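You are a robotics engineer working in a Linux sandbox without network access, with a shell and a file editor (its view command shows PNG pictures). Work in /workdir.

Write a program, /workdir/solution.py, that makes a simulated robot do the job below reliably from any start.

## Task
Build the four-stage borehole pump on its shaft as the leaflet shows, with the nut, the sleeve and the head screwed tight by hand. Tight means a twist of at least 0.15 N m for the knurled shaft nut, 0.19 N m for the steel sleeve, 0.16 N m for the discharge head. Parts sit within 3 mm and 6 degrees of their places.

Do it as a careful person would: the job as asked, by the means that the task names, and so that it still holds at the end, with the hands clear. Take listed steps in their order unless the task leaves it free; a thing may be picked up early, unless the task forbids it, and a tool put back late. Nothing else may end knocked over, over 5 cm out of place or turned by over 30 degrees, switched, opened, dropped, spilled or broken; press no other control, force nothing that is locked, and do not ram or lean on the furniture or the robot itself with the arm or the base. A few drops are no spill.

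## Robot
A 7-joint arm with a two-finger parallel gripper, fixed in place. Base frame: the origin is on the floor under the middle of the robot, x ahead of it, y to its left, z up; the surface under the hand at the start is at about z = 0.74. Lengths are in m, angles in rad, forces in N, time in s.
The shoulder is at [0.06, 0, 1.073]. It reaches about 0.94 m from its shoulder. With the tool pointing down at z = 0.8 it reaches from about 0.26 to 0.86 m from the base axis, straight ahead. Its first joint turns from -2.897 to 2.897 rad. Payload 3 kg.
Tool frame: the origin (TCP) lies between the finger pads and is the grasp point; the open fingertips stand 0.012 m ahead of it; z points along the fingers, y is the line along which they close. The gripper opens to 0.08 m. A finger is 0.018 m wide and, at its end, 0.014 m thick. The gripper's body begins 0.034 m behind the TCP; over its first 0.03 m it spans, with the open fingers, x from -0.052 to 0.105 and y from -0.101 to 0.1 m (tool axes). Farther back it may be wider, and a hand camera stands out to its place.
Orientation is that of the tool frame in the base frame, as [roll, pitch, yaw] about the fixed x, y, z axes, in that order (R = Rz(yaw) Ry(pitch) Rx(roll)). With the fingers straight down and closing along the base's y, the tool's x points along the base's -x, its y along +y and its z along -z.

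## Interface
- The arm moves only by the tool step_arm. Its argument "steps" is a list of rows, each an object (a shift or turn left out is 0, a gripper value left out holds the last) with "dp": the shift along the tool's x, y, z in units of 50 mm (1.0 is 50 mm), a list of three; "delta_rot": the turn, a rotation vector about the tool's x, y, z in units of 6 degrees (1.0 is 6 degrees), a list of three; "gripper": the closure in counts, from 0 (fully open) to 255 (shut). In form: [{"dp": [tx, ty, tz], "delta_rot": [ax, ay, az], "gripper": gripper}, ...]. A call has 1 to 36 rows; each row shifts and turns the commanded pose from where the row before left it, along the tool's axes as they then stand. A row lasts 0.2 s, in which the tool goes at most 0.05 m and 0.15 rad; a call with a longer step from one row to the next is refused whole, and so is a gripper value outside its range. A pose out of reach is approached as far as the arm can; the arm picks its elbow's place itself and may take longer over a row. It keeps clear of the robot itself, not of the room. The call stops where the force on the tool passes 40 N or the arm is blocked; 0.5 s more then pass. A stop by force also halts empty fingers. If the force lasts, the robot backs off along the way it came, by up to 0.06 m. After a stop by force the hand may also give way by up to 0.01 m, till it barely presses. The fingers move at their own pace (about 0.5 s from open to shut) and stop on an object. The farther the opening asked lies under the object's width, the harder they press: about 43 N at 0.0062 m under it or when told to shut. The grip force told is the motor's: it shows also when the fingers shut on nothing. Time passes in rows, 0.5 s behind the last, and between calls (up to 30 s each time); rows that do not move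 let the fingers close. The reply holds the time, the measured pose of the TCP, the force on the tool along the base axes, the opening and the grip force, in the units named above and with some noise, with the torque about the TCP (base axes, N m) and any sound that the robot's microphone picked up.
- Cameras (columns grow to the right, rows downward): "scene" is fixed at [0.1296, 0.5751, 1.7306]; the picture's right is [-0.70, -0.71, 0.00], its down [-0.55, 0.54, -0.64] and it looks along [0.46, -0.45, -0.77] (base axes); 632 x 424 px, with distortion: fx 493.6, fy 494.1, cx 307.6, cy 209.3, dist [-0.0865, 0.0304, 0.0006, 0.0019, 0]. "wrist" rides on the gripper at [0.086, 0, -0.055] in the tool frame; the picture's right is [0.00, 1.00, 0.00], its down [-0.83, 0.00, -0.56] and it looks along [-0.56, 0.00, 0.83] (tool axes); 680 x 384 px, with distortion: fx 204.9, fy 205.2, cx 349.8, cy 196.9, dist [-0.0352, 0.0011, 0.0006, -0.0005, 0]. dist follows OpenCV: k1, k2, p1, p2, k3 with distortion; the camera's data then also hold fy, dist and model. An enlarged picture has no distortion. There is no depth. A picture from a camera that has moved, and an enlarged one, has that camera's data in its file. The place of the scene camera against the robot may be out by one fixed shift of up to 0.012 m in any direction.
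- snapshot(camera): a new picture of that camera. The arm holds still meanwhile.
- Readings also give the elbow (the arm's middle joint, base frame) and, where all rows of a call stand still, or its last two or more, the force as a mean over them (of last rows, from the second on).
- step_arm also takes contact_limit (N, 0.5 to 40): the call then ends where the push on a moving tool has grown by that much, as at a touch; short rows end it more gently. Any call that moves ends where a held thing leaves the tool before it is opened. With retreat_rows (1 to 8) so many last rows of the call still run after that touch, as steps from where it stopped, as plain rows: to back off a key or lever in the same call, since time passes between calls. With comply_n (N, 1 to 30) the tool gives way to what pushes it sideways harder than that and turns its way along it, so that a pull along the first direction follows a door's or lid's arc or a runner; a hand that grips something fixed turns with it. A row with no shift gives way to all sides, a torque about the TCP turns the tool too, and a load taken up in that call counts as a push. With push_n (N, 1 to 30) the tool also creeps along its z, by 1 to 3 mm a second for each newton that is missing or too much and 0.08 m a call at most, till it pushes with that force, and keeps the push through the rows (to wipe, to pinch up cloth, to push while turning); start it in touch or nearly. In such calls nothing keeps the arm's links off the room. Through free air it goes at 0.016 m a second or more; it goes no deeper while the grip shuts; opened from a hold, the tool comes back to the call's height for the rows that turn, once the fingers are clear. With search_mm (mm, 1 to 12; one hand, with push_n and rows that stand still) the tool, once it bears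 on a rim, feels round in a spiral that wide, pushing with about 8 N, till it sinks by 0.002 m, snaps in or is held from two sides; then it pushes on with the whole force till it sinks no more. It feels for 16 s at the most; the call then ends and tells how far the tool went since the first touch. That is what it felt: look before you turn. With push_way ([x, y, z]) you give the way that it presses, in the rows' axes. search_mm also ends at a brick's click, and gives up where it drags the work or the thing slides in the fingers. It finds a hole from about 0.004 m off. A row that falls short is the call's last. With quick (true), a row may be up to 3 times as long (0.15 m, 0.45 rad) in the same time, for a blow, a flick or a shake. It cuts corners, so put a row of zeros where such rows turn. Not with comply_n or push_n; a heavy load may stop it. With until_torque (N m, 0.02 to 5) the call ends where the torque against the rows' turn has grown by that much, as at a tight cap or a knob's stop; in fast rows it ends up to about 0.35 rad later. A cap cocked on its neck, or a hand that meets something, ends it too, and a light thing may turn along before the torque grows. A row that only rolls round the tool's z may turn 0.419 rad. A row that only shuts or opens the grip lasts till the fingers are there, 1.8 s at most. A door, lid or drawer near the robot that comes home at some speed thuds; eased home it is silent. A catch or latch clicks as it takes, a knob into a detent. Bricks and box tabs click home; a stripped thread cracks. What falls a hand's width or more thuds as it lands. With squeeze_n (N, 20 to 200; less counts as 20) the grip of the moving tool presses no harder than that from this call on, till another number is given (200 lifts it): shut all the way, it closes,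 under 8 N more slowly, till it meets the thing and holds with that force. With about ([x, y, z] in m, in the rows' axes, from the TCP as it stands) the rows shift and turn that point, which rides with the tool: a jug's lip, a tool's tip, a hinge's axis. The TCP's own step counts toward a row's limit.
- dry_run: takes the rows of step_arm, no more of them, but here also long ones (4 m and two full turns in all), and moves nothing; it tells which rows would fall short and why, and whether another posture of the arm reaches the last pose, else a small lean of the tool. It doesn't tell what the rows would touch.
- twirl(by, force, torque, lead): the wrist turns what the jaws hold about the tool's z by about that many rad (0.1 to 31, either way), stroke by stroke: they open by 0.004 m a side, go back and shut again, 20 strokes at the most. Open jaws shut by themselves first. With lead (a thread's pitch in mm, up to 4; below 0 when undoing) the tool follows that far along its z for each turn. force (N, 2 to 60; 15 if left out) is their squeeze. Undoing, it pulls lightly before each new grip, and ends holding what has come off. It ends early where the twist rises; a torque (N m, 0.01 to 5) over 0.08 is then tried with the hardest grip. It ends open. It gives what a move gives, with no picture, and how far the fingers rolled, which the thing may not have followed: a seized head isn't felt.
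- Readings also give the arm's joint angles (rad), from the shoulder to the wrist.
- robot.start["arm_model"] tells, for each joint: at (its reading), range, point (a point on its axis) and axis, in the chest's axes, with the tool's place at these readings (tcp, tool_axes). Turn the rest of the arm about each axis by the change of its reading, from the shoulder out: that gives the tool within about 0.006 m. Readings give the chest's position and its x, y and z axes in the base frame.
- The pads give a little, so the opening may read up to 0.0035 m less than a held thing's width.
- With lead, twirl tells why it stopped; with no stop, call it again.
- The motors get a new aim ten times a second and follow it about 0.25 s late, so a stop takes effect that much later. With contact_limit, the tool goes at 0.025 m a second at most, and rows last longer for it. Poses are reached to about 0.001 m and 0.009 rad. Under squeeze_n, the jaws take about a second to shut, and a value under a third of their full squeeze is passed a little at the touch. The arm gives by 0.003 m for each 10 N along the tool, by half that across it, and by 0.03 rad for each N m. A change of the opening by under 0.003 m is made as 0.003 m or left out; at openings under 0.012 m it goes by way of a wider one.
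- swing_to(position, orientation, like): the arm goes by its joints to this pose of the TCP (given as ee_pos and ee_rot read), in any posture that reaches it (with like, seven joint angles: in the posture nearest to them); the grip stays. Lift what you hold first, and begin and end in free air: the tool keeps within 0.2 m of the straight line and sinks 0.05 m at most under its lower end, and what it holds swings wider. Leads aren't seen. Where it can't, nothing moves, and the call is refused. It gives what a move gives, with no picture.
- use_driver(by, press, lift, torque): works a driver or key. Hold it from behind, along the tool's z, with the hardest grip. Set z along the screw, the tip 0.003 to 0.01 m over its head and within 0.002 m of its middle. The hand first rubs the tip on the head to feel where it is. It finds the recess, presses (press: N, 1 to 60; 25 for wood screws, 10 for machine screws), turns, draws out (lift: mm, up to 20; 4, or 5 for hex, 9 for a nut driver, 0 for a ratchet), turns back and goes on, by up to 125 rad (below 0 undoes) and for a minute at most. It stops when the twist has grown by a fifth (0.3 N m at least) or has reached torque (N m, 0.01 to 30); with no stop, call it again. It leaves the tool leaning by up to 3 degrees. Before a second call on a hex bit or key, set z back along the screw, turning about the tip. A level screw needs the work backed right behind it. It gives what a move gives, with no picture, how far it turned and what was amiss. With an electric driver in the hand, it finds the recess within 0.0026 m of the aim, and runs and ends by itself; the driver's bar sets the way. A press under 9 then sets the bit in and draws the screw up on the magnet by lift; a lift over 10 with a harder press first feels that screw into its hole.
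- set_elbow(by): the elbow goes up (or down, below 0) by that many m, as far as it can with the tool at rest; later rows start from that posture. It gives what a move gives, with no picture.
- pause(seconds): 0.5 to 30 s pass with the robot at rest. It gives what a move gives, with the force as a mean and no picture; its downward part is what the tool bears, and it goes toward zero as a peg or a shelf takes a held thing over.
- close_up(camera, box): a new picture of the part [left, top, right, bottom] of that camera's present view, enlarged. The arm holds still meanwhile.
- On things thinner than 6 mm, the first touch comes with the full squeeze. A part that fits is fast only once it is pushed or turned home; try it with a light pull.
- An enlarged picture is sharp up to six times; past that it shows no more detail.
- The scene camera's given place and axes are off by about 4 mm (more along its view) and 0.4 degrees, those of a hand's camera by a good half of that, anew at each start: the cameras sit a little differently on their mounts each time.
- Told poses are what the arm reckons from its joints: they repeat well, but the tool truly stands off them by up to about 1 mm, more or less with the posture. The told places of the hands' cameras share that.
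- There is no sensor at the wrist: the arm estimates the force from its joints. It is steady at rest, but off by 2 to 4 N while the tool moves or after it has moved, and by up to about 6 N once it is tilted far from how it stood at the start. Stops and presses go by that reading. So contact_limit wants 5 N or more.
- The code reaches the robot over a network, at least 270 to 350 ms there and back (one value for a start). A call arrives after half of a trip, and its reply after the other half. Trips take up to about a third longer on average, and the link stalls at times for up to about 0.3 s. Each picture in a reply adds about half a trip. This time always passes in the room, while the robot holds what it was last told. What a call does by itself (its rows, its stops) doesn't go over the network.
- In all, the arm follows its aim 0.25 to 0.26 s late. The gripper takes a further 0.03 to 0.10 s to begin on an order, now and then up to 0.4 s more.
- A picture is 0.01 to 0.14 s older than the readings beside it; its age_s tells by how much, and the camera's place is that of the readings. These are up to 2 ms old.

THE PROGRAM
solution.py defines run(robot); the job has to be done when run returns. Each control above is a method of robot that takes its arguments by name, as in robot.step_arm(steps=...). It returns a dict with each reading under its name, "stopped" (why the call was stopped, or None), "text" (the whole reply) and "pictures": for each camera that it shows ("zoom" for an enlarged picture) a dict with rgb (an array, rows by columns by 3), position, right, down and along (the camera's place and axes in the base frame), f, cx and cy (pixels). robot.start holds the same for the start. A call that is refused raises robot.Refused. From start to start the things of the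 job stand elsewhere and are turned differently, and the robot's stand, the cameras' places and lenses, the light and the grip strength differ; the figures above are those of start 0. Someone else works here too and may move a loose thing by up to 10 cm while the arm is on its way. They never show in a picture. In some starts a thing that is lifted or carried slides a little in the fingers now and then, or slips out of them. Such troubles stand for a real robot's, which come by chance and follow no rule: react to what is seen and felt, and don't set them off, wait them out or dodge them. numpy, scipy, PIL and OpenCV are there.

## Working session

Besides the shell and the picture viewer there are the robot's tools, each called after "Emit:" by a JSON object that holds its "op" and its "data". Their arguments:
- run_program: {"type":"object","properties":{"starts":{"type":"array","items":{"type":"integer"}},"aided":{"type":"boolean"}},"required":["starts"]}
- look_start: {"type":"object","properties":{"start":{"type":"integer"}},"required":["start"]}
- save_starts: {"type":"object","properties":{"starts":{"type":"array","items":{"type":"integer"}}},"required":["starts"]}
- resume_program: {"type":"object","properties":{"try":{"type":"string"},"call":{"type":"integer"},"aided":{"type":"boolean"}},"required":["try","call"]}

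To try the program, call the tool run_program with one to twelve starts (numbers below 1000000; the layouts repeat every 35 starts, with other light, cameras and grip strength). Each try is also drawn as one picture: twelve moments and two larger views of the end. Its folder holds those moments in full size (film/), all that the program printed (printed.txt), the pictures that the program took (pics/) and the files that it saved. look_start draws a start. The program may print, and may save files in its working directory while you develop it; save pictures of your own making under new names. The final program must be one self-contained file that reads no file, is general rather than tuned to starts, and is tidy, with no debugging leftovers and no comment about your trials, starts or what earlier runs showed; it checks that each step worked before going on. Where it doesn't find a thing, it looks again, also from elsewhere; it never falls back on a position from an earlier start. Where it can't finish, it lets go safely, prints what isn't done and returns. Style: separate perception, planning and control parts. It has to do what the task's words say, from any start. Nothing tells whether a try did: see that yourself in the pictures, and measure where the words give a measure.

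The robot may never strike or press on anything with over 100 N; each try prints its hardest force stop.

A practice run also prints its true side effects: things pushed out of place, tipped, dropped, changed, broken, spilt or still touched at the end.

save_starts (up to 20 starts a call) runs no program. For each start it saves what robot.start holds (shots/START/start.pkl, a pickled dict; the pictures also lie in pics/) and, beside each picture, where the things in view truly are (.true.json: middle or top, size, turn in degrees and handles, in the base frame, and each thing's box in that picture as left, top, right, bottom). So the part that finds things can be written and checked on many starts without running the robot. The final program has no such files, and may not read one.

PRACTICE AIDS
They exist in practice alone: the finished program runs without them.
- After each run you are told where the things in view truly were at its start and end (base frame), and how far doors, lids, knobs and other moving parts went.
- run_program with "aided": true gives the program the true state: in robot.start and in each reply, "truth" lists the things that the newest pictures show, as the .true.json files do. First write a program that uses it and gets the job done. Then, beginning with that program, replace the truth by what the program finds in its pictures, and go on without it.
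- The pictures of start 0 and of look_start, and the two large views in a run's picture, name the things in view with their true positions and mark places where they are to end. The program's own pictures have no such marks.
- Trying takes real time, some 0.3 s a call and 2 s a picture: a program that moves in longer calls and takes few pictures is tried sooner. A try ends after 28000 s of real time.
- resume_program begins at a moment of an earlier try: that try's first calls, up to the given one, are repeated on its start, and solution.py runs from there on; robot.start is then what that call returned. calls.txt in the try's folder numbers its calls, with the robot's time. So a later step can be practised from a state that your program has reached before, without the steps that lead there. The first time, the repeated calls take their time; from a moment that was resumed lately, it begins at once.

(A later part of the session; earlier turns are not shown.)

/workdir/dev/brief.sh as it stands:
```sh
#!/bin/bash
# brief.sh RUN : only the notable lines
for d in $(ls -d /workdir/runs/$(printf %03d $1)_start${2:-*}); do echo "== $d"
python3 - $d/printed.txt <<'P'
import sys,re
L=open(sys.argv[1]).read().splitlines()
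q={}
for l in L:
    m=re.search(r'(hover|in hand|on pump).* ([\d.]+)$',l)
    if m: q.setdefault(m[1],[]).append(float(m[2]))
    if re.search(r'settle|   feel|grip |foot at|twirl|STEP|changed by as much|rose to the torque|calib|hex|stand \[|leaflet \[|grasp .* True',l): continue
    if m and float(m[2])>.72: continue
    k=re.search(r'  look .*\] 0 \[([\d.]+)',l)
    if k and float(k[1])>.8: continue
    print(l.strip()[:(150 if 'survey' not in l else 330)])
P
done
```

Emit:
{"op": "run_program", "data": {"starts": [14,18,19,12,0,2]}}

```text
start 14: the program ran to its end; ended at 1254 s after 538 calls; force stops 0; side effects: none; picture: runs/036_start14/film.png
truly, at the start (base frame, m): stage impeller middle [0.45, 0.629, 0.751], turned 91.0 degrees; diffuser bowl middle [0.857, 0.27, 0.751], turned -20.0 degrees; stage impeller middle [0.584, 0.592, 0.751], turned 177.0 degrees; diffuser bowl middle [0.892, 0.166, 0.751], turned -64.0 degrees; stage impeller middle [0.427, 0.503, 0.751], turned -154.0 degrees; diffuser bowl middle [0.791, 0.111, 0.751], turned 173.0 degrees; stage impeller middle [0.388, 0.37, 0.751], turned 175.0 degrees; diffuser bowl middle [0.455, 0.221, 0.751], turned -74.0 degrees; shaft bush middle [0.74, 0.336, 0.746], turned -109.0 degrees; valve seat middle [0.377, 0.571, 0.758], turned -84.0 degrees; check valve middle [0.614, 0.537, 0.752], turned 41.0 degrees; knurled shaft nut middle [0.537, 0.487, 0.746], turned 178.0 degrees; steel sleeve middle [0.663, 0.168, 0.768], turned -172.0 degrees; discharge head middle [0.745, 0.453, 0.759], turned -125.0 degrees
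truly, at the end (base frame, m): valve seat middle [0.569, 0.357, 0.9], turned -110.0 degrees; check valve middle [0.569, 0.357, 0.925], turned 34.0 degrees; steel sleeve middle [0.569, 0.357, 0.856], turned 154.0 degrees; discharge head middle [0.569, 0.357, 0.939], turned -135.0 degrees; leaflet middle [0.817, 0.631, 0.873], turned -35.0 degrees
584 -0.1787  0.5832] 0.42122995933513396 0.95
[532 1224 p117]    feel [-0.1928 -0.114   0.5168] [-0.7  0.6 -0.1]
[534 1226 p117]    settle [ 0.5072 -0.214   0.7168] [ 0.1553  0.1719 -0.0047]
[535 1249 p117]    ! the twist at the wrist rose to the torque asked for None [0.5692 0.3573 0.9552] [-1.2  1.   0.5] 0.0653 
[535 1249 p117]    twirl [0.5692 0.3573 0.9552] 0.0653 0.593 3
[537 1251 p118]   on pump [ 0.1896  0.0737 -0.0302] 0.32857764485123997 0.95
The pump is built.
END [538, 1253.4, 118]

start 18: the program ran to its end; ended at 1538 s after 604 calls; force stops 0; side effects: none; picture: runs/036_start18/film.png
truly, at the start (base frame, m): stage impeller middle [0.413, 0.448, 0.751], turned 172.0 degrees; diffuser bowl middle [0.541, 0.145, 0.751], turned 3.0 degrees; stage impeller middle [0.596, 0.422, 0.751], turned 139.0 degrees; diffuser bowl middle [0.775, 0.256, 0.751], turned -42.0 degrees; stage impeller middle [0.621, 0.069, 0.751], turned -155.0 degrees; diffuser bowl middle [0.746, 0.052, 0.751], turned 88.0 degrees; stage impeller middle [0.746, 0.345, 0.751], turned -14.0 degrees; diffuser bowl middle [0.618, 0.146, 0.751], turned -120.0 degrees; shaft bush middle [0.451, 0.389, 0.746], turned 178.0 degrees; valve seat middle [0.488, 0.289, 0.758], turned 15.0 degrees; check valve middle [0.697, 0.48, 0.752], turned -175.0 degrees; knurled shaft nut middle [0.666, 0.354, 0.746], turned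 -132.0 degrees; steel sleeve middle [0.489, 0.041, 0.768], turned -27.0 degrees; discharge head middle [0.778, 0.167, 0.759], turned 15.0 degrees
truly, at the end (base frame, m): valve seat middle [0.605, 0.25, 0.899], turned 3.0 degrees; check valve middle [0.605, 0.25, 0.925], turned 162.0 degrees; steel sleeve middle [0.605, 0.25, 0.856], turned 22.0 degrees; discharge head middle [0.605, 0.25, 0.939], turned 28.0 degrees; leaflet middle [0.953, 0.267, 0.873], turned -85.0 degrees
2505 -0.1841  0.439 ] 0.48140835103547636 0.96
[599 1509 p123]    feel [-0.2976  0.1006  0.161 ] [-1.3 -0.6 -0.3]
[600 1510 p123]    settle [-0.2976  0.0006  0.461 ] [ 0.1479 -0.1432  0.1638]
[601 1533 p123]    ! the twist at the wrist rose to the torque asked for None [0.605  0.2497 0.9558] [-1.6 -0.2 -1.2] 0.0647 
[601 1533 p123]    twirl [0.605  0.2497 0.9558] 0.0647 1.937 3
[603 1535 p124]   on pump [ 0.164   0.3686 -0.003 ] 0.3221399882948813 0.97
The pump is built.
END [604, 1537.6, 124]

start 19: the program ran to its end; ended at 828 s after 387 calls; force stops 0; side effects: bh seat on the floor; picture: runs/036_start19/film.png
truly, at the start (base frame, m): stage impeller middle [0.798, 0.21, 0.751], turned -173.0 degrees; diffuser bowl middle [0.653, 0.123, 0.751], turned -20.0 degrees; stage impeller middle [0.648, 0.244, 0.751], turned -106.0 degrees; diffuser bowl middle [0.575, -0.152, 0.751], turned -29.0 degrees; stage impeller middle [0.659, -0.184, 0.751], turned 88.0 degrees; diffuser bowl middle [0.572, -0.276, 0.751], turned -27.0 degrees; stage impeller middle [0.517, 0.046, 0.751], turned 48.0 degrees; diffuser bowl middle [0.477, -0.147, 0.751], turned 103.0 degrees; shaft bush middle [0.711, 0.001, 0.746], turned -35.0 degrees; valve seat middle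 [0.459, -0.05, 0.758], turned -118.0 degrees; check valve middle [0.582, 0.245, 0.752], turned -92.0 degrees; knurled shaft nut middle [0.725, -0.048, 0.746], turned -69.0 degrees; steel sleeve middle [0.704, -0.288, 0.768], turned 31.0 degrees; discharge head middle [0.799, -0.054, 0.759], turned 94.0 degrees
truly, at the end (base frame, m): stage impeller middle [0.605, -0.05, 0.871], turned 148.0 degrees; diffuser bowl middle [0.606, -0.049, 0.848], turned -45.0 degrees; diffuser bowl middle [0.604, -0.05, 0.804], turned -20.0 degrees; diffuser bowl middle [0.605, -0.051, 0.87], turned -8.0 degrees; diffuser bowl middle [0.606, -0.05, 0.826], turned 123.0 degrees; shaft bush middle [0.605, -0.05, 0.888], turned -37.0 degrees; check valve middle [0.582, 0.245, 0.752], turned -92.0 degrees; knurled shaft nut middle [0.605, -0.05, 0.9], turned -68.0 degrees; steel sleeve middle [0.704, -0.288, 0.768], turned 31.0 degrees; discharge head middle [0.799, -0.054, 0.759], turned 94.0 degrees
tep_arm", steps=rows[first:first + ROWS_PER_CALL], **options))
               ~~~~~~~~~^^^^^^^^^^^^^^^^^^^^^^^^^^^^^^^^^^^^^^^^^^^^^^^^^^^^^^^^^^^^^^^^
  File "solution.py", line 1307, in _ask
    return getattr(self.robot, control)(**arguments)
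           ~~~~~~~~~~~~~~~~~~~~~~~~~~~~^^^^^^^^^^^^^
  File "solution.py", line 1994, in f
    if GUARD[1] > 4 + GUARD[0]: raise RuntimeError("guard")
                                ^^^^^^^^^^^^^^^^^^^^^^^^^^^
RuntimeError: guard

END [388, 827.7, 95]

start 12: the program ran to its end; ended at 1604 s after 633 calls; force stops 0; side effects: none; picture: runs/036_start12/film.png
truly, at the start (base frame, m): stage impeller middle [0.52, 0.201, 0.751], turned -172.0 degrees; diffuser bowl middle [0.44, 0.275, 0.751], turned -44.0 degrees; stage impeller middle [0.41, 0.398, 0.751], turned 122.0 degrees; diffuser bowl middle [0.602, 0.166, 0.751], turned 64.0 degrees; stage impeller middle [0.761, 0.403, 0.751], turned 14.0 degrees; diffuser bowl middle [0.586, 0.494, 0.751], turned -5.0 degrees; stage impeller middle [0.39, 0.589, 0.751], turned -127.0 degrees; diffuser bowl middle [0.741, 0.239, 0.751], turned 180.0 degrees; shaft bush middle [0.739, 0.477, 0.746], turned -142.0 degrees; valve seat middle [0.463, 0.533, 0.758], turned 138.0 degrees; check valve middle [0.42, 0.66, 0.752], turned 75.0 degrees; knurled shaft nut middle [0.686, 0.439, 0.746], turned 57.0 degrees; steel sleeve middle [0.712, 0.099, 0.768], turned -31.0 degrees; discharge head middle [0.7, 0.337, 0.759], turned -19.0 degrees
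truly, at the end (base frame, m): valve seat middle [0.569, 0.357, 0.899], turned 126.0 degrees; check valve middle [0.57, 0.357, 0.925], turned 50.0 degrees; steel sleeve middle [0.569, 0.357, 0.856], turned -153.0 degrees; discharge head middle [0.569, 0.357, 0.939], turned -57.0 degrees; leaflet middle [0.789, 0.63, 0.873], turned -41.0 degrees
[ 0.103  -0.0951  0.421 ] 0.29446315387354366 0.96
[624 1571 p126]    feel [0.2821 0.0901 0.279 ] [ 1.4 -1.9 -0.1]
[629 1576 p126]    settle [ 0.3821  0.5901 -0.121 ] [ 0.1709 -0.1148 -0.242 ]
[630 1600 p126]    ! the twist at the wrist rose to the torque asked for None [0.5692 0.3566 0.9547] [ 3.8 -2.1  1.3] 0.0653 
[630 1600 p126]    twirl [0.5692 0.3566 0.9547] 0.0653 1.03 3
[632 1602 p127]   on pump [ 0.0179  0.2305 -0.0093] 0.3777564208593406 0.96
The pump is built.
END [633, 1604.0, 127]

start 0: the program ran to its end; ended at 1747 s after 695 calls; force stops 0; side effects: none; picture: runs/036_start0/film.png
truly, at the start (base frame, m): stage impeller middle [0.402, 0.199, 0.751], turned 1.0 degrees; diffuser bowl middle [0.645, -0.311, 0.751], turned 102.0 degrees; stage impeller middle [0.703, 0.239, 0.751], turned -90.0 degrees; diffuser bowl middle [0.811, -0.159, 0.751], turned -10.0 degrees; stage impeller middle [0.553, -0.101, 0.751], turned -120.0 degrees; diffuser bowl middle [0.815, -0.275, 0.751], turned 4.0 degrees; stage impeller middle [0.788, 0.467, 0.751], turned 145.0 degrees; diffuser bowl middle [0.685, -0.169, 0.751], turned 63.0 degrees; shaft bush middle [0.543, 0.178, 0.746], turned 46.0 degrees; valve seat middle [0.501, 0.114, 0.758], turned 88.0 degrees; check valve middle [0.774, 0.327, 0.752], turned 113.0 degrees; knurled shaft nut middle [0.735, 0.165, 0.746], turned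 -165.0 degrees; steel sleeve middle [0.54, -0.221, 0.768], turned 14.0 degrees; discharge head middle [0.733, -0.046, 0.759], turned 142.0 degrees
truly, at the end (base frame, m): valve seat middle [0.655, 0.099, 0.899], turned 87.0 degrees; check valve middle [0.655, 0.1, 0.925], turned 95.0 degrees; steel sleeve middle [0.655, 0.1, 0.856], turned 16.0 degrees; discharge head middle [0.655, 0.1, 0.939], turned 171.0 degrees; leaflet middle [0.99, 0.138, 0.873], turned -85.0 degrees
 [ 0.0457 -0.179   0.2779] 0.132427736579249 0.97
[690 1717 p148]    feel [-0.1208  0.0848  0.7221] [-2.3  0.8  0.2]
[691 1718 p148]    settle [-0.2208 -0.0152 -0.2779] [-0.4498 -0.0299  0.3139]
[692 1742 p148]    ! the twist at the wrist rose to the torque asked for None [0.6544 0.0994 0.9551] [-0.9  0.2  0.7] 0.0651 
[692 1742 p148]    twirl [0.6544 0.0994 0.9551] 0.0651 1.92 3
[694 1744 p149]   on pump [0.2624 0.2742 0.2192] 0.29517176589785205 0.96
The pump is built.
END [695, 1746.6, 149]

start 2: the program ran to its end; ended at 1140 s after 495 calls; force stops 0; side effects: none; picture: runs/036_start2/film.png
truly, at the start (base frame, m): stage impeller middle [0.65, -0.171, 0.751], turned -155.0 degrees; diffuser bowl middle [0.588, -0.407, 0.751], turned -130.0 degrees; stage impeller middle [0.48, 0.219, 0.751], turned 85.0 degrees; diffuser bowl middle [0.421, -0.25, 0.751], turned -109.0 degrees; stage impeller middle [0.669, 0.155, 0.751], turned 80.0 degrees; diffuser bowl middle [0.78, -0.309, 0.751], turned -109.0 degrees; stage impeller middle [0.442, -0.009, 0.751], turned 16.0 degrees; diffuser bowl middle [0.524, -0.163, 0.751], turned 7.0 degrees; shaft bush middle [0.717, 0.079, 0.746], turned 62.0 degrees; valve seat middle [0.579, 0.219, 0.758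], turned -45.0 degrees; check valve middle [0.53, 0.05, 0.752], turned -60.0 degrees; knurled shaft nut middle [0.789, 0.002, 0.746], turned 39.0 degrees; steel sleeve middle [0.555, -0.293, 0.768], turned -154.0 degrees; discharge head middle [0.755, -0.112, 0.759], turned -133.0 degrees
truly, at the end (base frame, m): valve seat middle [0.605, -0.05, 0.899], turned -72.0 degrees; check valve middle [0.604, -0.05, 0.925], turned -67.0 degrees; steel sleeve middle [0.605, -0.05, 0.856], turned -95.0 degrees; discharge head middle [0.605, -0.05, 0.939], turned -127.0 degrees; leaflet middle [0.933, 0.046, 0.873], turned -91.0 degrees
0.0461 -0.3404  0.559 ] 0.2372822316707598 0.96
[490 1110 p103]    feel [-0.7589 -0.4221  0.041 ] [0.3 0.1 1.5]
[491 1111 p103]    settle [-0.1589  0.3779  0.241 ] [-0.442   0.0885 -0.1712]
[492 1136 p103]    ! the twist at the wrist rose to the torque asked for None [ 0.6043 -0.0503  0.9552] [ 0.8  0.4 -0.6] 0.0652 
[492 1136 p103]    twirl [ 0.6043 -0.0503  0.9552] 0.0652 1.92 3
[494 1137 p104]   on pump [0.4518 0.0599 0.0249] 0.4429234332316096 0.97
The pump is built.
END [495, 1139.5, 104]
```

```bash
cd /workdir; dev/brief.sh 36 19 | tail -40; ls runs/036_start19; wc -l dev/src/*
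```

```text
ee_pos: [0.728, -0.05, 0.999]
ee_rot: [3.137, -0.173, 2.628]
force: [0.9, -0.2, -0.6]

[269 452 p59]   set down [-0.5643  0.5195  0.7558  0.0865  0.1498 -0.5234] 0
[331 727 p69]    ! stopped in row 8: the held thing left the tool; the commanded pose is  thud [ 0.5728 -0.0531  0.9529] [-0.2 -0.5 -1.7] 0.0146
Step 11: the valve seat slipped in the fingers.
[332 728 p69]    !  thud, thud [ 0.5727 -0.0531  0.9528] [ 0.1 -0.1 -2.1] 0.0
[345 751 p75] survey [('valve', 0.578, 0.241), ('sleeve', 0.704, -0.29), ('head', 0.795, -0.058)]
[348 756 p76]   on pump [ 0.69 -0.41 -3.57] 0.8417921562194769 0.0
[350 758 p77]   on pump [ 1.61 -0.98 -2.22] 0.5873790532482727 0.38
[363 781 p83] survey [('head', 0.795, -0.054), ('valve', 0.578, 0.241), ('sleeve', 0.703, -0.289)]
[375 805 p89] survey [('valve', 0.578, 0.241), ('sleeve', 0.704, -0.29), ('head', 0.795, -0.053)]
[387 828 p95] survey [('head', 0.795, -0.054), ('valve', 0.578, 0.241), ('sleeve', 0.704, -0.288)]
[1] += 1; return _survey(self, *a, **k)
~~~~~~~^^^^^^^^^^^^^^^
File "solution.py", line 1588, in survey
self.look_from(tool_pose(away + turn + shift, radius, 1.06))
~~~~~~~~~~~~~~^^^^^^^^^^^^^^^^^^^^^^^^^^^^^^^^^^^^^^^^^^^^^^
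File "solution.py", line 1526, in look_from
self.go(viewpoint, opening=0.08)
~~~~~~~^^^^^^^^^^^^^^^^^^^^^^^^^
File "solution.py", line 1518, in go
arm.move(way[-1], pace, opening, via=way[1:-1])
~~~~~~~~^^^^^^^^^^^^^^^^^^^^^^^^^^^^^^^^^^^^^^^
File "solution.py", line 1341, in move
self._follow(goal, pace, opening, via)
~~~~~~~~~~~~^^^^^^^^^^^^^^^^^^^^^^^^^^
File "solution.py", line 1331, in _follow
self._read(self._ask("step_arm", steps=rows[first:first + ROWS_PER_CALL], **options))
~~~~~~~~~^^^^^^^^^^^^^^^^^^^^^^^^^^^^^^^^^^^^^^^^^^^^^^^^^^^^^^^^^^^^^^^^
File "solution.py", line 1307, in _ask
return getattr(self.robot, control)(**arguments)
~~~~~~~~~~~~~~~~~~~~~~~~~~~~^^^^^^^^^^^^^
File "solution.py", line 1994, in f
if GUARD[1] > 4 + GUARD[0]: raise RuntimeError("guard")
^^^^^^^^^^^^^^^^^^^^^^^^^^^
RuntimeError: guard

END [388, 827.7, 95]
calls.txt
film
film.png
pics
printed.txt
solution.py
state030.pkl
state055.pkl
state079.pkl
state103.pkl
state127.pkl
state151.pkl
state173.pkl
state195.pkl
state221.pkl
state258.pkl
state321.pkl
state331.pkl
   89 dev/src/10_head.py
  216 dev/src/20_shapes.py
  141 dev/src/30_fit.py
   18 dev/src/35_hand.py
  294 dev/src/40_survey.py
  162 dev/src/50_measure.py
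  353 dev/src/60_plan.py
  161 dev/src/70_arm.py
  543 dev/src/80_job.py
 1977 total
```

```bash
cd /workdir; cat dev/src/10_head.py dev/src/20_shapes.py dev/src/30_fit.py dev/src/35_hand.py
```

```text
"""Builds the four-stage borehole pump on its shaft.

Parts of the program:
  shapes      what the parts look like and how they are held
  perception  colour survey of the bench, edge fits of single parts, camera calibration
  planning    reach, clearance, choice of grasps and of free places
  control     arm motions
  job         the steps of the leaflet, each checked before the next
"""
import copy
import itertools
from dataclasses import dataclass, field

import cv2
import numpy as np
from scipy.ndimage import maximum_filter1d
from scipy.spatial.transform import Rotation

MM = 1e-3
DEG = np.pi / 180
TABLE_Z = 0.74
UP = np.array([0.0, 0.0, 1.0])
SHOULDER = np.array([0.06, 0.0, 1.073])


class Trouble(Exception):
    """A step did not work."""


def rot(vector):
    return Rotation.from_rotvec(vector).as_matrix()


def rotvec(matrix):
    return Rotation.from_matrix(matrix).as_rotvec()


def rot_z(angle):
    return rot([0, 0, angle])


def unit(v):
    return v / np.maximum(np.linalg.norm(v, axis=-1, keepdims=True), 1e-12)


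def wrap(angle, period=2 * np.pi):
    return (angle + period / 2) % period - period / 2


def level(angle):
    """The horizontal unit vector with this heading."""
    return np.array([np.cos(angle), np.sin(angle), 0.0])


def heading(v):
    return np.arctan2(v[1], v[0])


def gap(a, b):
    """Horizontal distance."""
    return float(np.hypot(a[0] - b[0], a[1] - b[1]))


def lean_of(R):
    """Angle between a frame's z axis and the vertical."""
    return float(np.arccos(np.clip(R[2, 2], -1, 1)))


@dataclass
class Pose:
    p: np.ndarray
    R: np.ndarray = field(default_factory=lambda: np.eye(3))

    def __matmul__(self, other):
        return Pose(self.p + self.R @ other.p, self.R @ other.R)

    def inverse(self):
        return Pose(-self.R.T @ self.p, self.R.T)

    def apply(self, points):
        return points @ self.R.T + self.p

    def shifted(self, by):
        return Pose(self.p + by, self.R)

    def at_height(self, z):
        return Pose(np.array([self.p[0], self.p[1], z]), self.R)


# ======================================================================================
# Shapes (sizes in mm, z up from the foot; a polygon's radius is taken across its flats)
# ======================================================================================

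def rim(radius, z, sides=0, centre=(0, 0), turn=0.0):
    """Points and tangents of a level circle, or of a polygon with a corner at `turn`."""
    count = 12 * int(np.clip(radius / 3, 3, 8))
    a = (np.arange(count) + 0.5) / count * 2 * np.pi
    normal = (np.floor(a * sides / (2 * np.pi)) + 0.5) * 2 * np.pi / sides if sides else a
    r = radius / np.cos(a - normal)
    a, normal = a + turn, normal + turn
    points = np.c_[centre[0] + r * np.cos(a), centre[1] + r * np.sin(a), np.full(count, z)]
    return points * MM, np.c_[-np.sin(normal), np.cos(normal), np.zeros(count)]


def line(a, b, count):
    a, b = np.array(a, float), np.array(b, float)
    share = (np.arange(count)[:, None] + 0.5) / count
    return (a + share * (b - a)) * MM, np.tile(unit(b - a), (count, 1))


def hex_ridges(r0, z0, r1, z1, count):
    corners = [level(k * 60 * DEG) / np.cos(30 * DEG) for k in range(6)]
    return [line(c * r0 + z0 * UP, c * r1 + z1 * UP, count) for c in corners]


class Shape:
    """A stack of bodies (z0, z1, r0, r1, sides), less bores, with the edges that show."""

    def __init__(self, bodies, edges, bores=()):
        self.bodies, self.bores = bodies, bores
        self.points = np.vstack([e[0] for e in edges])
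        self.tangents = np.vstack([e[1] for e in edges])
        self.height = max(b[1] for b in bodies) * MM
        self.radius = max(max(b[2:4]) for b in bodies) * MM
        self.profile = MM * np.array([(r / np.cos(np.pi / sides) if sides else r, z)
                                      for z0, z1, r0, r1, sides in bodies for r, z in ((r0, z0), (r1, z1))])

    def depth_below(self, R):
        """How far the lowest point lies under the middle of the foot, in this attitude."""
        lean = lean_of(R)
        return float((self.profile @ [np.sin(lean), -np.cos(lean)]).max())

    @staticmethod
    def _within(points, bodies, margin):
        x, y, z = np.moveaxis(points / MM, -1, 0)
        distance, angle = np.hypot(x, y), np.arctan2(y, x)
        found = np.zeros(z.shape, bool)
        for z0, z1, r0, r1, sides in bodies:
            reach = distance
            if sides:
                corner = np.pi / 4 if sides == 4 else 0.0
                reach = distance * np.cos((angle - corner) % (2 * np.pi / sides) - np.pi / sides)
            found |= (z > z0 + margin / 2) & (z < z1 - margin / 2) & (
                reach < r0 + (r1 - r0) * (z - z0) / (z1 - z0) - margin)
        return found

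    def contains(self, points):
        return self._within(points, self.bodies, 0.2) & ~self._within(points, self.bores, -0.2)

    def visible_edges(self, eye):
        """Points and tangents of the edges and flanks seen from `eye` (the shape's frame)."""
        edges = [(self.points, self.tangents)]
        distance = np.hypot(*eye[:2]) / MM
        for z0, z1, r0, r1, sides in self.bodies:
            if not sides and r0 == r1 and z1 - z0 > 5 and distance > 1.2 * r0:
                for side in (-1, 1):
                    foot = r0 * level(heading(eye) + side * np.arccos(r0 / distance))
                    edges.append(line(foot + z0 * UP, foot + z1 * UP, int(min(z1 - z0, 60) / 1.5)))
        points, tangents = (np.vstack(e) for e in zip(*edges))
        ways = unit(eye - points)
        rays = points[:, None] + ways[:, None] * self._probes(points, ways)[..., None]
        seen = ~self.contains(rays).any(axis=1)
        return points[seen], tangents[seen]

    def _probes(self, points, ways):
        """Distances along rays at which to test for the shape: some spread out, and those at
        which the rays pass just under the bodies' end faces and flanks."""
        z0, z1, r0, r1, _ = np.array(self.bodies, float).T * MM
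        spread = np.tile(np.geomspace(0.7 * MM, 2 * self.radius + self.height, 20), (len(points), 1))
        faces = (np.r_[z0 + 0.6 * MM, z1 - 0.6 * MM] - points[:, 2:]) / (ways[:, 2:] + 1e-9)
        a, b, c = ((u * v)[:, :2].sum(axis=1)[:, None] for u, v in ((ways, ways), (ways, points), (points, points)))
        root = np.sqrt(np.maximum(b * b - a * (c - (np.minimum(r0, r1) - MM) ** 2), 0))
        return np.maximum(np.hstack([spread, faces, (root - b) / (a + 1e-9), (-root - b) / (a + 1e-9)]), 0.7 * MM)


IMPELLER_SHAPE = Shape(
    [(0, 2.2, 20, 20, 0), (0, 22, 6.9, 6.9, 6)],
    [rim(20, 0.6), rim(20, 1.8), rim(19.4, 2.4), rim(6.9, 21.6, 6), rim(4.45, 22, 6), rim(4.1, 21.6, 6),
     *hex_ridges(6.9, 11, 6.9, 21.5, 6), rim(4.3, -0.1, 6)],
    [(0, 22, 4.15, 4.15, 6)])
BOWL_SHAPE = Shape(
    [(0, 21, 25, 25, 0), (20, 22, 26, 24, 0)],
    [rim(24.9, 0.4), rim(24.9, 21.2), rim(21.3, 22.1), rim(8.4, 22.1), rim(10.8, 22.1),
     rim(24.4, -0.1), rim(21.4, 0), rim(8.6, 18.9)],
    [(0, 22, 8.4, 8.4, 0), (0, 19, 21.4, 21.4, 0)])
BUSH_SHAPE = Shape(
    [(0, 11.8, 8.4, 8.4, 0)],
    [rim(8.4, 0.5), rim(8.4, 11.6), rim(4.8, 11.7), rim(7.9, -0.1), rim(4.8, 0)],
    [(0, 12, 4.8, 4.8, 0)])
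NUT_SHAPE = Shape(
    [(0, 12, 10.7, 10.7, 0)],
    [rim(10.6, 0.6), rim(10.7, 11.9), rim(3.3, 12), rim(10.2, -0.1), rim(3.3, 0)],
    [(0, 12, 3.2, 3.2, 0)])
SEAT_SHAPE = Shape(
    [(0, 35.5, 25, 25, 0), (34, 37, 26.5, 23.5, 0)],
    [rim(25, 0.3), rim(24.9, 35.6), rim(10.2, 36.2), rim(24.5, -0.1), rim(21.5, 0), rim(10.3, 34.4)],
    [(0, 37, 10.2, 10.2, 0), (0, 34.5, 21.5, 21.5, 0)])
VALVE_SHAPE = Shape(
    [(0, 5, 10, 10, 0), (4.9, 7.8, 16, 16, 0), (7.5, 9.8, 15, 7, 0), (9.8, 22.6, 7, 7, 0), (22, 24, 7.4, 6, 0)],
    [rim(15.9, 5), rim(15.9, 7.8), rim(6.9, 22.6), rim(6, 24), rim(10, 1.4), rim(8.6, 0)])
HEAD_SHAPE = Shape(
    [(0, 8, 25.5, 25.5, 0), (7.8, 13.6, 27.9, 27.9, 0), (13, 19, 28.8, 20, 0),
     (12, 36.6, 18.5, 18.5, 6), (35, 38.4, 19.8, 17, 6)],
    [rim(27.9, 7.9), rim(27.9, 13.6), rim(18.5, 36.6, 6), rim(16.9, 38.5, 6), rim(11.1, 38.2),
     *hex_ridges(18.5, 20, 18.5, 36.6, 8), rim(24, 0), rim(20.8, 0), rim(20.8, 8.6), rim(11.2, 18.5)],
    [(0, 39, 11.1, 11.1, 0), (0, 9, 20.8, 20.8, 0), (8.8, 13.5, 20.8, 13.2, 0), (13, 18.5, 13.2, 12, 0)])
SLEEVE_SHAPE = Shape(
    [(0, 141, 28, 28, 0)],
    [rim(28, 0), rim(26, 0), rim(28, 141), rim(26, 141)],
    [(0, 141, 26, 26, 0)])

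BOLTS = [(x, y) for x in (-46, 46) for y in (-46, 46)]
STAND_SHAPE = Shape(
    [(0, 6.5, 55, 55, 4), (6, 17, 36, 36, 0), (15, 45, 28, 28, 0), (44, 51.5, 25.5, 25.5, 0),
     (52, 152, 4.3, 4.3, 0)],
    [rim(55, 6.5, 4, turn=45 * DEG), rim(28, 45), rim(24, 53), rim(2, 165),
     *(rim(4.6, 10.5, centre=b) for b in BOLTS)])
SHAFT_SHAPE = Shape(
    [(53, 150.7, 4, 4, 6), (150, 153.4, 4.3, 2.95, 6), (153, 164, 3, 3, 0)],
    [rim(4, 150.7, 6), rim(2.95, 153.4, 6), *hex_ridges(4, 150.7, 2.95, 153.4, 4),
     *hex_ridges(4, 115, 4, 150.7, 10)])
SHAFT_TOP = TABLE_Z + 165 * MM


@dataclass(frozen=True)
class Kind:
    """A sort of part. Upright, it is gripped `grip_height` over its foot, where it is `width`
    wide; otherwise at one of its `waists` (mm), where it is widest. It stays on the bench at
    the leans in `rests`, and `rights_itself` from a lean of so many degrees. An `even` part
    looks the same either way up; one with a `top_mark` does but for that."""
    name: str
    shape: Shape
    colour: str
    grip_height: float
    width: float
    waists: tuple
    rests: tuple
    rights_itself: int
    even: bool = False
    hexagon: bool = False
    heavy: bool = False
    top_mark: Shape = None

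    def comes_to_rest(self, lean):
        """The lean at which the part ends up when it is let go at this one."""
        if lean < (self.rights_itself + 5) * DEG:
            return 0.0
        return min(np.array(self.rests) * DEG, key=lambda rest: abs(rest - lean))


IMPELLER = Kind("stage impeller", IMPELLER_SHAPE, "pale", 0.024, 0.016, (3,), (0, 90, 132, 180), 50, hexagon=True)
BOWL = Kind("diffuser bowl", BOWL_SHAPE, "dark", 0.022, 0.05, (11,), (0, 90, 180), 35,
            top_mark=Shape([(21, 22, 8.4, 8.4, 0)], [rim(8.4, 22.1)]))
BUSH = Kind("shaft bush", BUSH_SHAPE, "red", 0.015, 0.017, (6,), (0, 90, 180), 25, even=True)
NUT = Kind("shaft nut", NUT_SHAPE, "brass", 0.015, 0.022, (6,), (0, 90, 180), 25, even=True)
SEAT = Kind("valve seat", SEAT_SHAPE, "blue", 0.036, 0.05, (12, 18, 25), (0, 90, 180), 25,
            top_mark=Shape([(35, 36, 10.2, 10.2, 0)], [rim(10.2, 36.2)]))
VALVE = Kind("check valve", VALVE_SHAPE, "yellow", 0.025, 0.014, (7,), (0, 119, 180), 50)
SLEEVE = Kind("steel sleeve", SLEEVE_SHAPE, "steel", 0.136, 0.056, (15, 35, 70, 106, 126), (0, 90, 180), 0,
              even=True, heavy=True)
HEAD = Kind("discharge head", HEAD_SHAPE, "brass", 0.036, 0.043, (11,), (0, 105, 180), 35, hexagon=True)


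@dataclass(eq=False)
class Thing:
    """A loose part; its pose is that of the middle of its foot."""
    kind: Kind
    pose: Pose

    @property
    def centre(self):
        return self.pose.apply(UP * self.kind.shape.height / 2)

    @property
    def upright(self):
        return lean_of(self.pose.R) < 15 * DEG

    @property
    def on_end(self):
        return abs(self.pose.R[2, 2]) > np.cos(15 * DEG)

    def moved(self, motion):
        return Thing(self.kind, motion @ self.pose)

    def turned_over(self):
        """The same room, taken up with the ends changed."""
        return Thing(self.kind, self.pose @ Pose(self.kind.shape.height * UP, rot([0, np.pi, 0])))

    def outline(self):
        return prism(self.pose, self.kind.shape.radius, self.kind.shape.height)


def prism(pose, radius, height, sides=16, turn=0.0):
    ring = [radius * level(turn + 2 * np.pi * k / sides) for k in range(sides)]
    return pose.apply(np.array([p + z * UP for p in ring for z in (0, height)]))


def standing_at(point, yaw=0.0):
    return Pose(np.array([point[0], point[1], TABLE_Z]), rot_z(yaw))


def resting_at(shape, point, yaw, lean):
    """A shape on the bench, its middle over `point` and its axis leaning towards `yaw`."""
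    R = rot_z(yaw) @ rot([0, lean, 0])
    return Pose(point - R[:, 2] * shape.height / 2, R).at_height(TABLE_Z + shape.depth_below(R))
# ======================================================================================
# Perception: cameras and edge fits
# ======================================================================================

class View:
    """A picture with its camera. `mount` corrects the camera's told place and axes;
    `screen` tells which base-frame points the robot's own hand hides from it."""

    def __init__(self, picture, mount=np.zeros(6), screen=None):
        self.rgb = picture["rgb"]
        self.size = np.array(self.rgb.shape[1::-1])
        self.told = Pose(np.array(picture["position"], float),
                         np.array([picture[k] for k in ("right", "down", "along")], float).T)
        self.focal = np.array([picture["f"], picture.get("fy", picture["f"])], float)
        self.centre = np.array([picture["cx"], picture["cy"]], float)
        self.dist = np.array(picture.get("dist", np.zeros(5)), float)
        self.screen = screen
        self._gradients = {}
        self.set_mount(mount)

    def set_mount(self, mount):
        self.pose = self.told @ Pose(mount[:3], rot(mount[3:]))

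    def project(self, points):
        """Pixels of base-frame points; points behind the camera fall far outside."""
        local = (points - self.pose.p) @ self.pose.R
        x, y = np.moveaxis(local[..., :2] / np.maximum(local[..., 2:], 1e-4), -1, 0)
        if self.dist.any():
            k1, k2, p1, p2, k3 = self.dist
            r2 = np.minimum(x * x + y * y, 6.0)
            k = 1 + r2 * (k1 + r2 * (k2 + r2 * k3))
            x, y = (x * k + 2 * p1 * x * y + p2 * (r2 + 2 * x * x),
                    y * k + p1 * (r2 + 2 * y * y) + 2 * p2 * x * y)
        return self.centre + self.focal * np.stack([x, y], axis=-1)

    def in_frame(self, pixels, margin=2):
        return ((pixels >= margin) & (pixels <= self.size - 1 - margin)).all(axis=-1)

    def shows(self, points):
        shown = self.in_frame(self.project(points))
        return shown & ~self.screen(points) if self.screen else shown

    def scale_at(self, point):
        """Pixels per metre."""
        return self.focal[0] / max((point - self.pose.p) @ self.pose.R[:, 2], 0.01)

    def normals(self, points, tangents):
        along = unit(self.project(points + tangents * 1e-4) - self.project(points))
        return along[..., ::-1] * [1, -1]

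    def contrast(self, pixels, normals, blur):
        """Strength of the edges at these pixels, across the given normals."""
        if blur not in self._gradients:
            smooth = cv2.GaussianBlur(np.log(self.rgb.astype(np.float32) + 20), (0, 0), blur)
            self._gradients[blur] = [cv2.Sobel(smooth, cv2.CV_32F, *d, scale=blur / 8)
                                     for d in ((1, 0), (0, 1))]
        gx, gy = (sample(g, pixels) for g in self._gradients[blur])
        return np.linalg.norm(gx * normals[..., :1] + gy * normals[..., 1:], axis=-1)


def sample(image, pixels):
    """Interpolated values of an image at an array of pixels (0 outside of it)."""
    flat = np.clip(pixels.reshape(-1, 2), -1e4, 1e4).astype(np.float32)
    rows = -(-len(flat) // 1024)
    padded = np.resize(flat, (rows, 1024, 2))
    values = cv2.remap(image, padded, None, cv2.INTER_LINEAR)
    return values.reshape(rows * 1024, -1)[:len(flat)].reshape(pixels.shape[:-1] + image.shape[2:])


FAINT_EDGE, CLEAR_EDGE = 0.012, 0.06
SEARCH_WIDTHS = (8, 5, 3, 2.5)


def edges_in_view(view, shape, pose):
    points, tangents = shape.visible_edges(pose.inverse().apply(view.pose.p))
    shown = view.shows(pose.apply(points))
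    return points[shown], tangents[shown]


def edge_scores(view, shape, pose, shifts, blur):
    """How well the shape's edges lie on the picture's, for each shift of the pose."""
    points, tangents = edges_in_view(view, shape, pose)
    if len(points) < 20:
        return np.zeros(len(shifts))
    keep = slice(None, None, max(1, len(points) // 120))
    points, tangents = pose.apply(points[keep]), tangents[keep] @ pose.R.T
    normals = view.normals(points, tangents)
    pixels = view.project(points + np.asarray(shifts)[:, None])
    along = view.contrast(pixels, normals[:, ::-1] * [1, -1], blur)
    across = view.contrast(pixels, normals, blur)
    return (np.minimum(across, CLEAR_EDGE) / CLEAR_EDGE * (across > 1.5 * along)).mean(axis=1)


def nearest_edges(view, pixels, normals, width):
    """Offsets along the normals to the edges near these pixels, and the edges' weights."""
    offsets = np.linspace(-width, width, int(4 * width) + 1)
    profile = view.contrast(pixels[:, None] + normals[:, None] * offsets[:, None], normals[:, None], 1.0)
    middle = profile[:, 1:-1]
    peak = (middle >= profile[:, :-2]) & (middle > profile[:, 2:]) & (middle > FAINT_EDGE)
    merit = peak * np.sqrt(middle) * np.exp(-(offsets[1:-1] / width) ** 2)
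    row, best = np.arange(len(pixels)), merit.argmax(axis=1)
    left, top, right = (profile[row, best + k] for k in range(3))
    finer = 0.5 * (left - right) / np.minimum(left - 2 * top + right, -1e-9)
    found = offsets[best + 1] + np.clip(finer, -0.5, 0.5) * (offsets[1] - offsets[0])
    return found, peak[row, best] * np.minimum(top / CLEAR_EDGE, 1.0)


def fit_edges(views, shape, place, start, spread, widths=SEARCH_WIDTHS):
    """Adjusts the numbers `start` till the shape at the pose `place(numbers)` lies on the
    edges in the views. `spread` tells how far each number may be expected to be off.
    Returns the adjusted numbers."""
    start, spread = np.array(start, float), np.array(spread, float)
    numbers = start.copy()
    for width in widths:
        pose = place(numbers)
        edges = [edges_in_view(v, shape, pose) for v in views]
        if sum(len(points) for points, _ in edges) < 30:
            break

        def pixels_at(trial):
            placed = place(trial)
            return [v.project(placed.apply(points)) for v, (points, _) in zip(views, edges)]

        for _ in range(3):
            pose = place(numbers)
            normals = [v.normals(pose.apply(p), t @ pose.R.T) for v, (p, t) in zip(views, edges)]
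            pixels = pixels_at(numbers)
            hits = [nearest_edges(v, px, n, width) for v, px, n in zip(views, pixels, normals) if len(px)]
            misses, weights = (np.concatenate(h) for h in zip(*hits))
            slopes = np.array([
                ((np.vstack(pixels_at(numbers + step)) - np.vstack(pixels)) * np.vstack(normals)).sum(axis=1)
                for step in np.diag(spread * 1e-3)]).T / 1e-3
            change = np.zeros(len(numbers))
            for _ in range(4):
                trust = 0.2 * weights / (1 + ((misses - slopes @ change) / (0.3 * width)) ** 2)
                change = np.linalg.solve(slopes.T @ (slopes * trust[:, None]) + np.eye(len(numbers)),
                                         slopes.T @ (trust * misses) - (numbers - start) / spread)
            numbers = numbers + change * spread
    return numbers




WRIST_CAMERA = np.array([0.086, 0.0, -0.055])


def hand_screen(tool, opening):
    """A test for which points the hand's body and fingers hide from the wrist camera."""
    def hidden(points):
        ray = tool.inverse().apply(points) - WRIST_CAMERA
        covered = -ray[..., 0] > 2.6 * ray[..., 2]
        for face in (0.011, 0.0, -0.011):
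            share = (face - WRIST_CAMERA[0]) / np.minimum(ray[..., 0], -1e-6)
            out = np.abs(ray[..., 1]) * share - opening / 2
            ahead = WRIST_CAMERA[2] + ray[..., 2] * share
            covered |= (share < 1) & (ahead < 0.013) & (out > -0.001) & (
                out < 0.017 + np.clip(-ahead * 0.7, 0, 0.015))
        return covered
    return hidden
```

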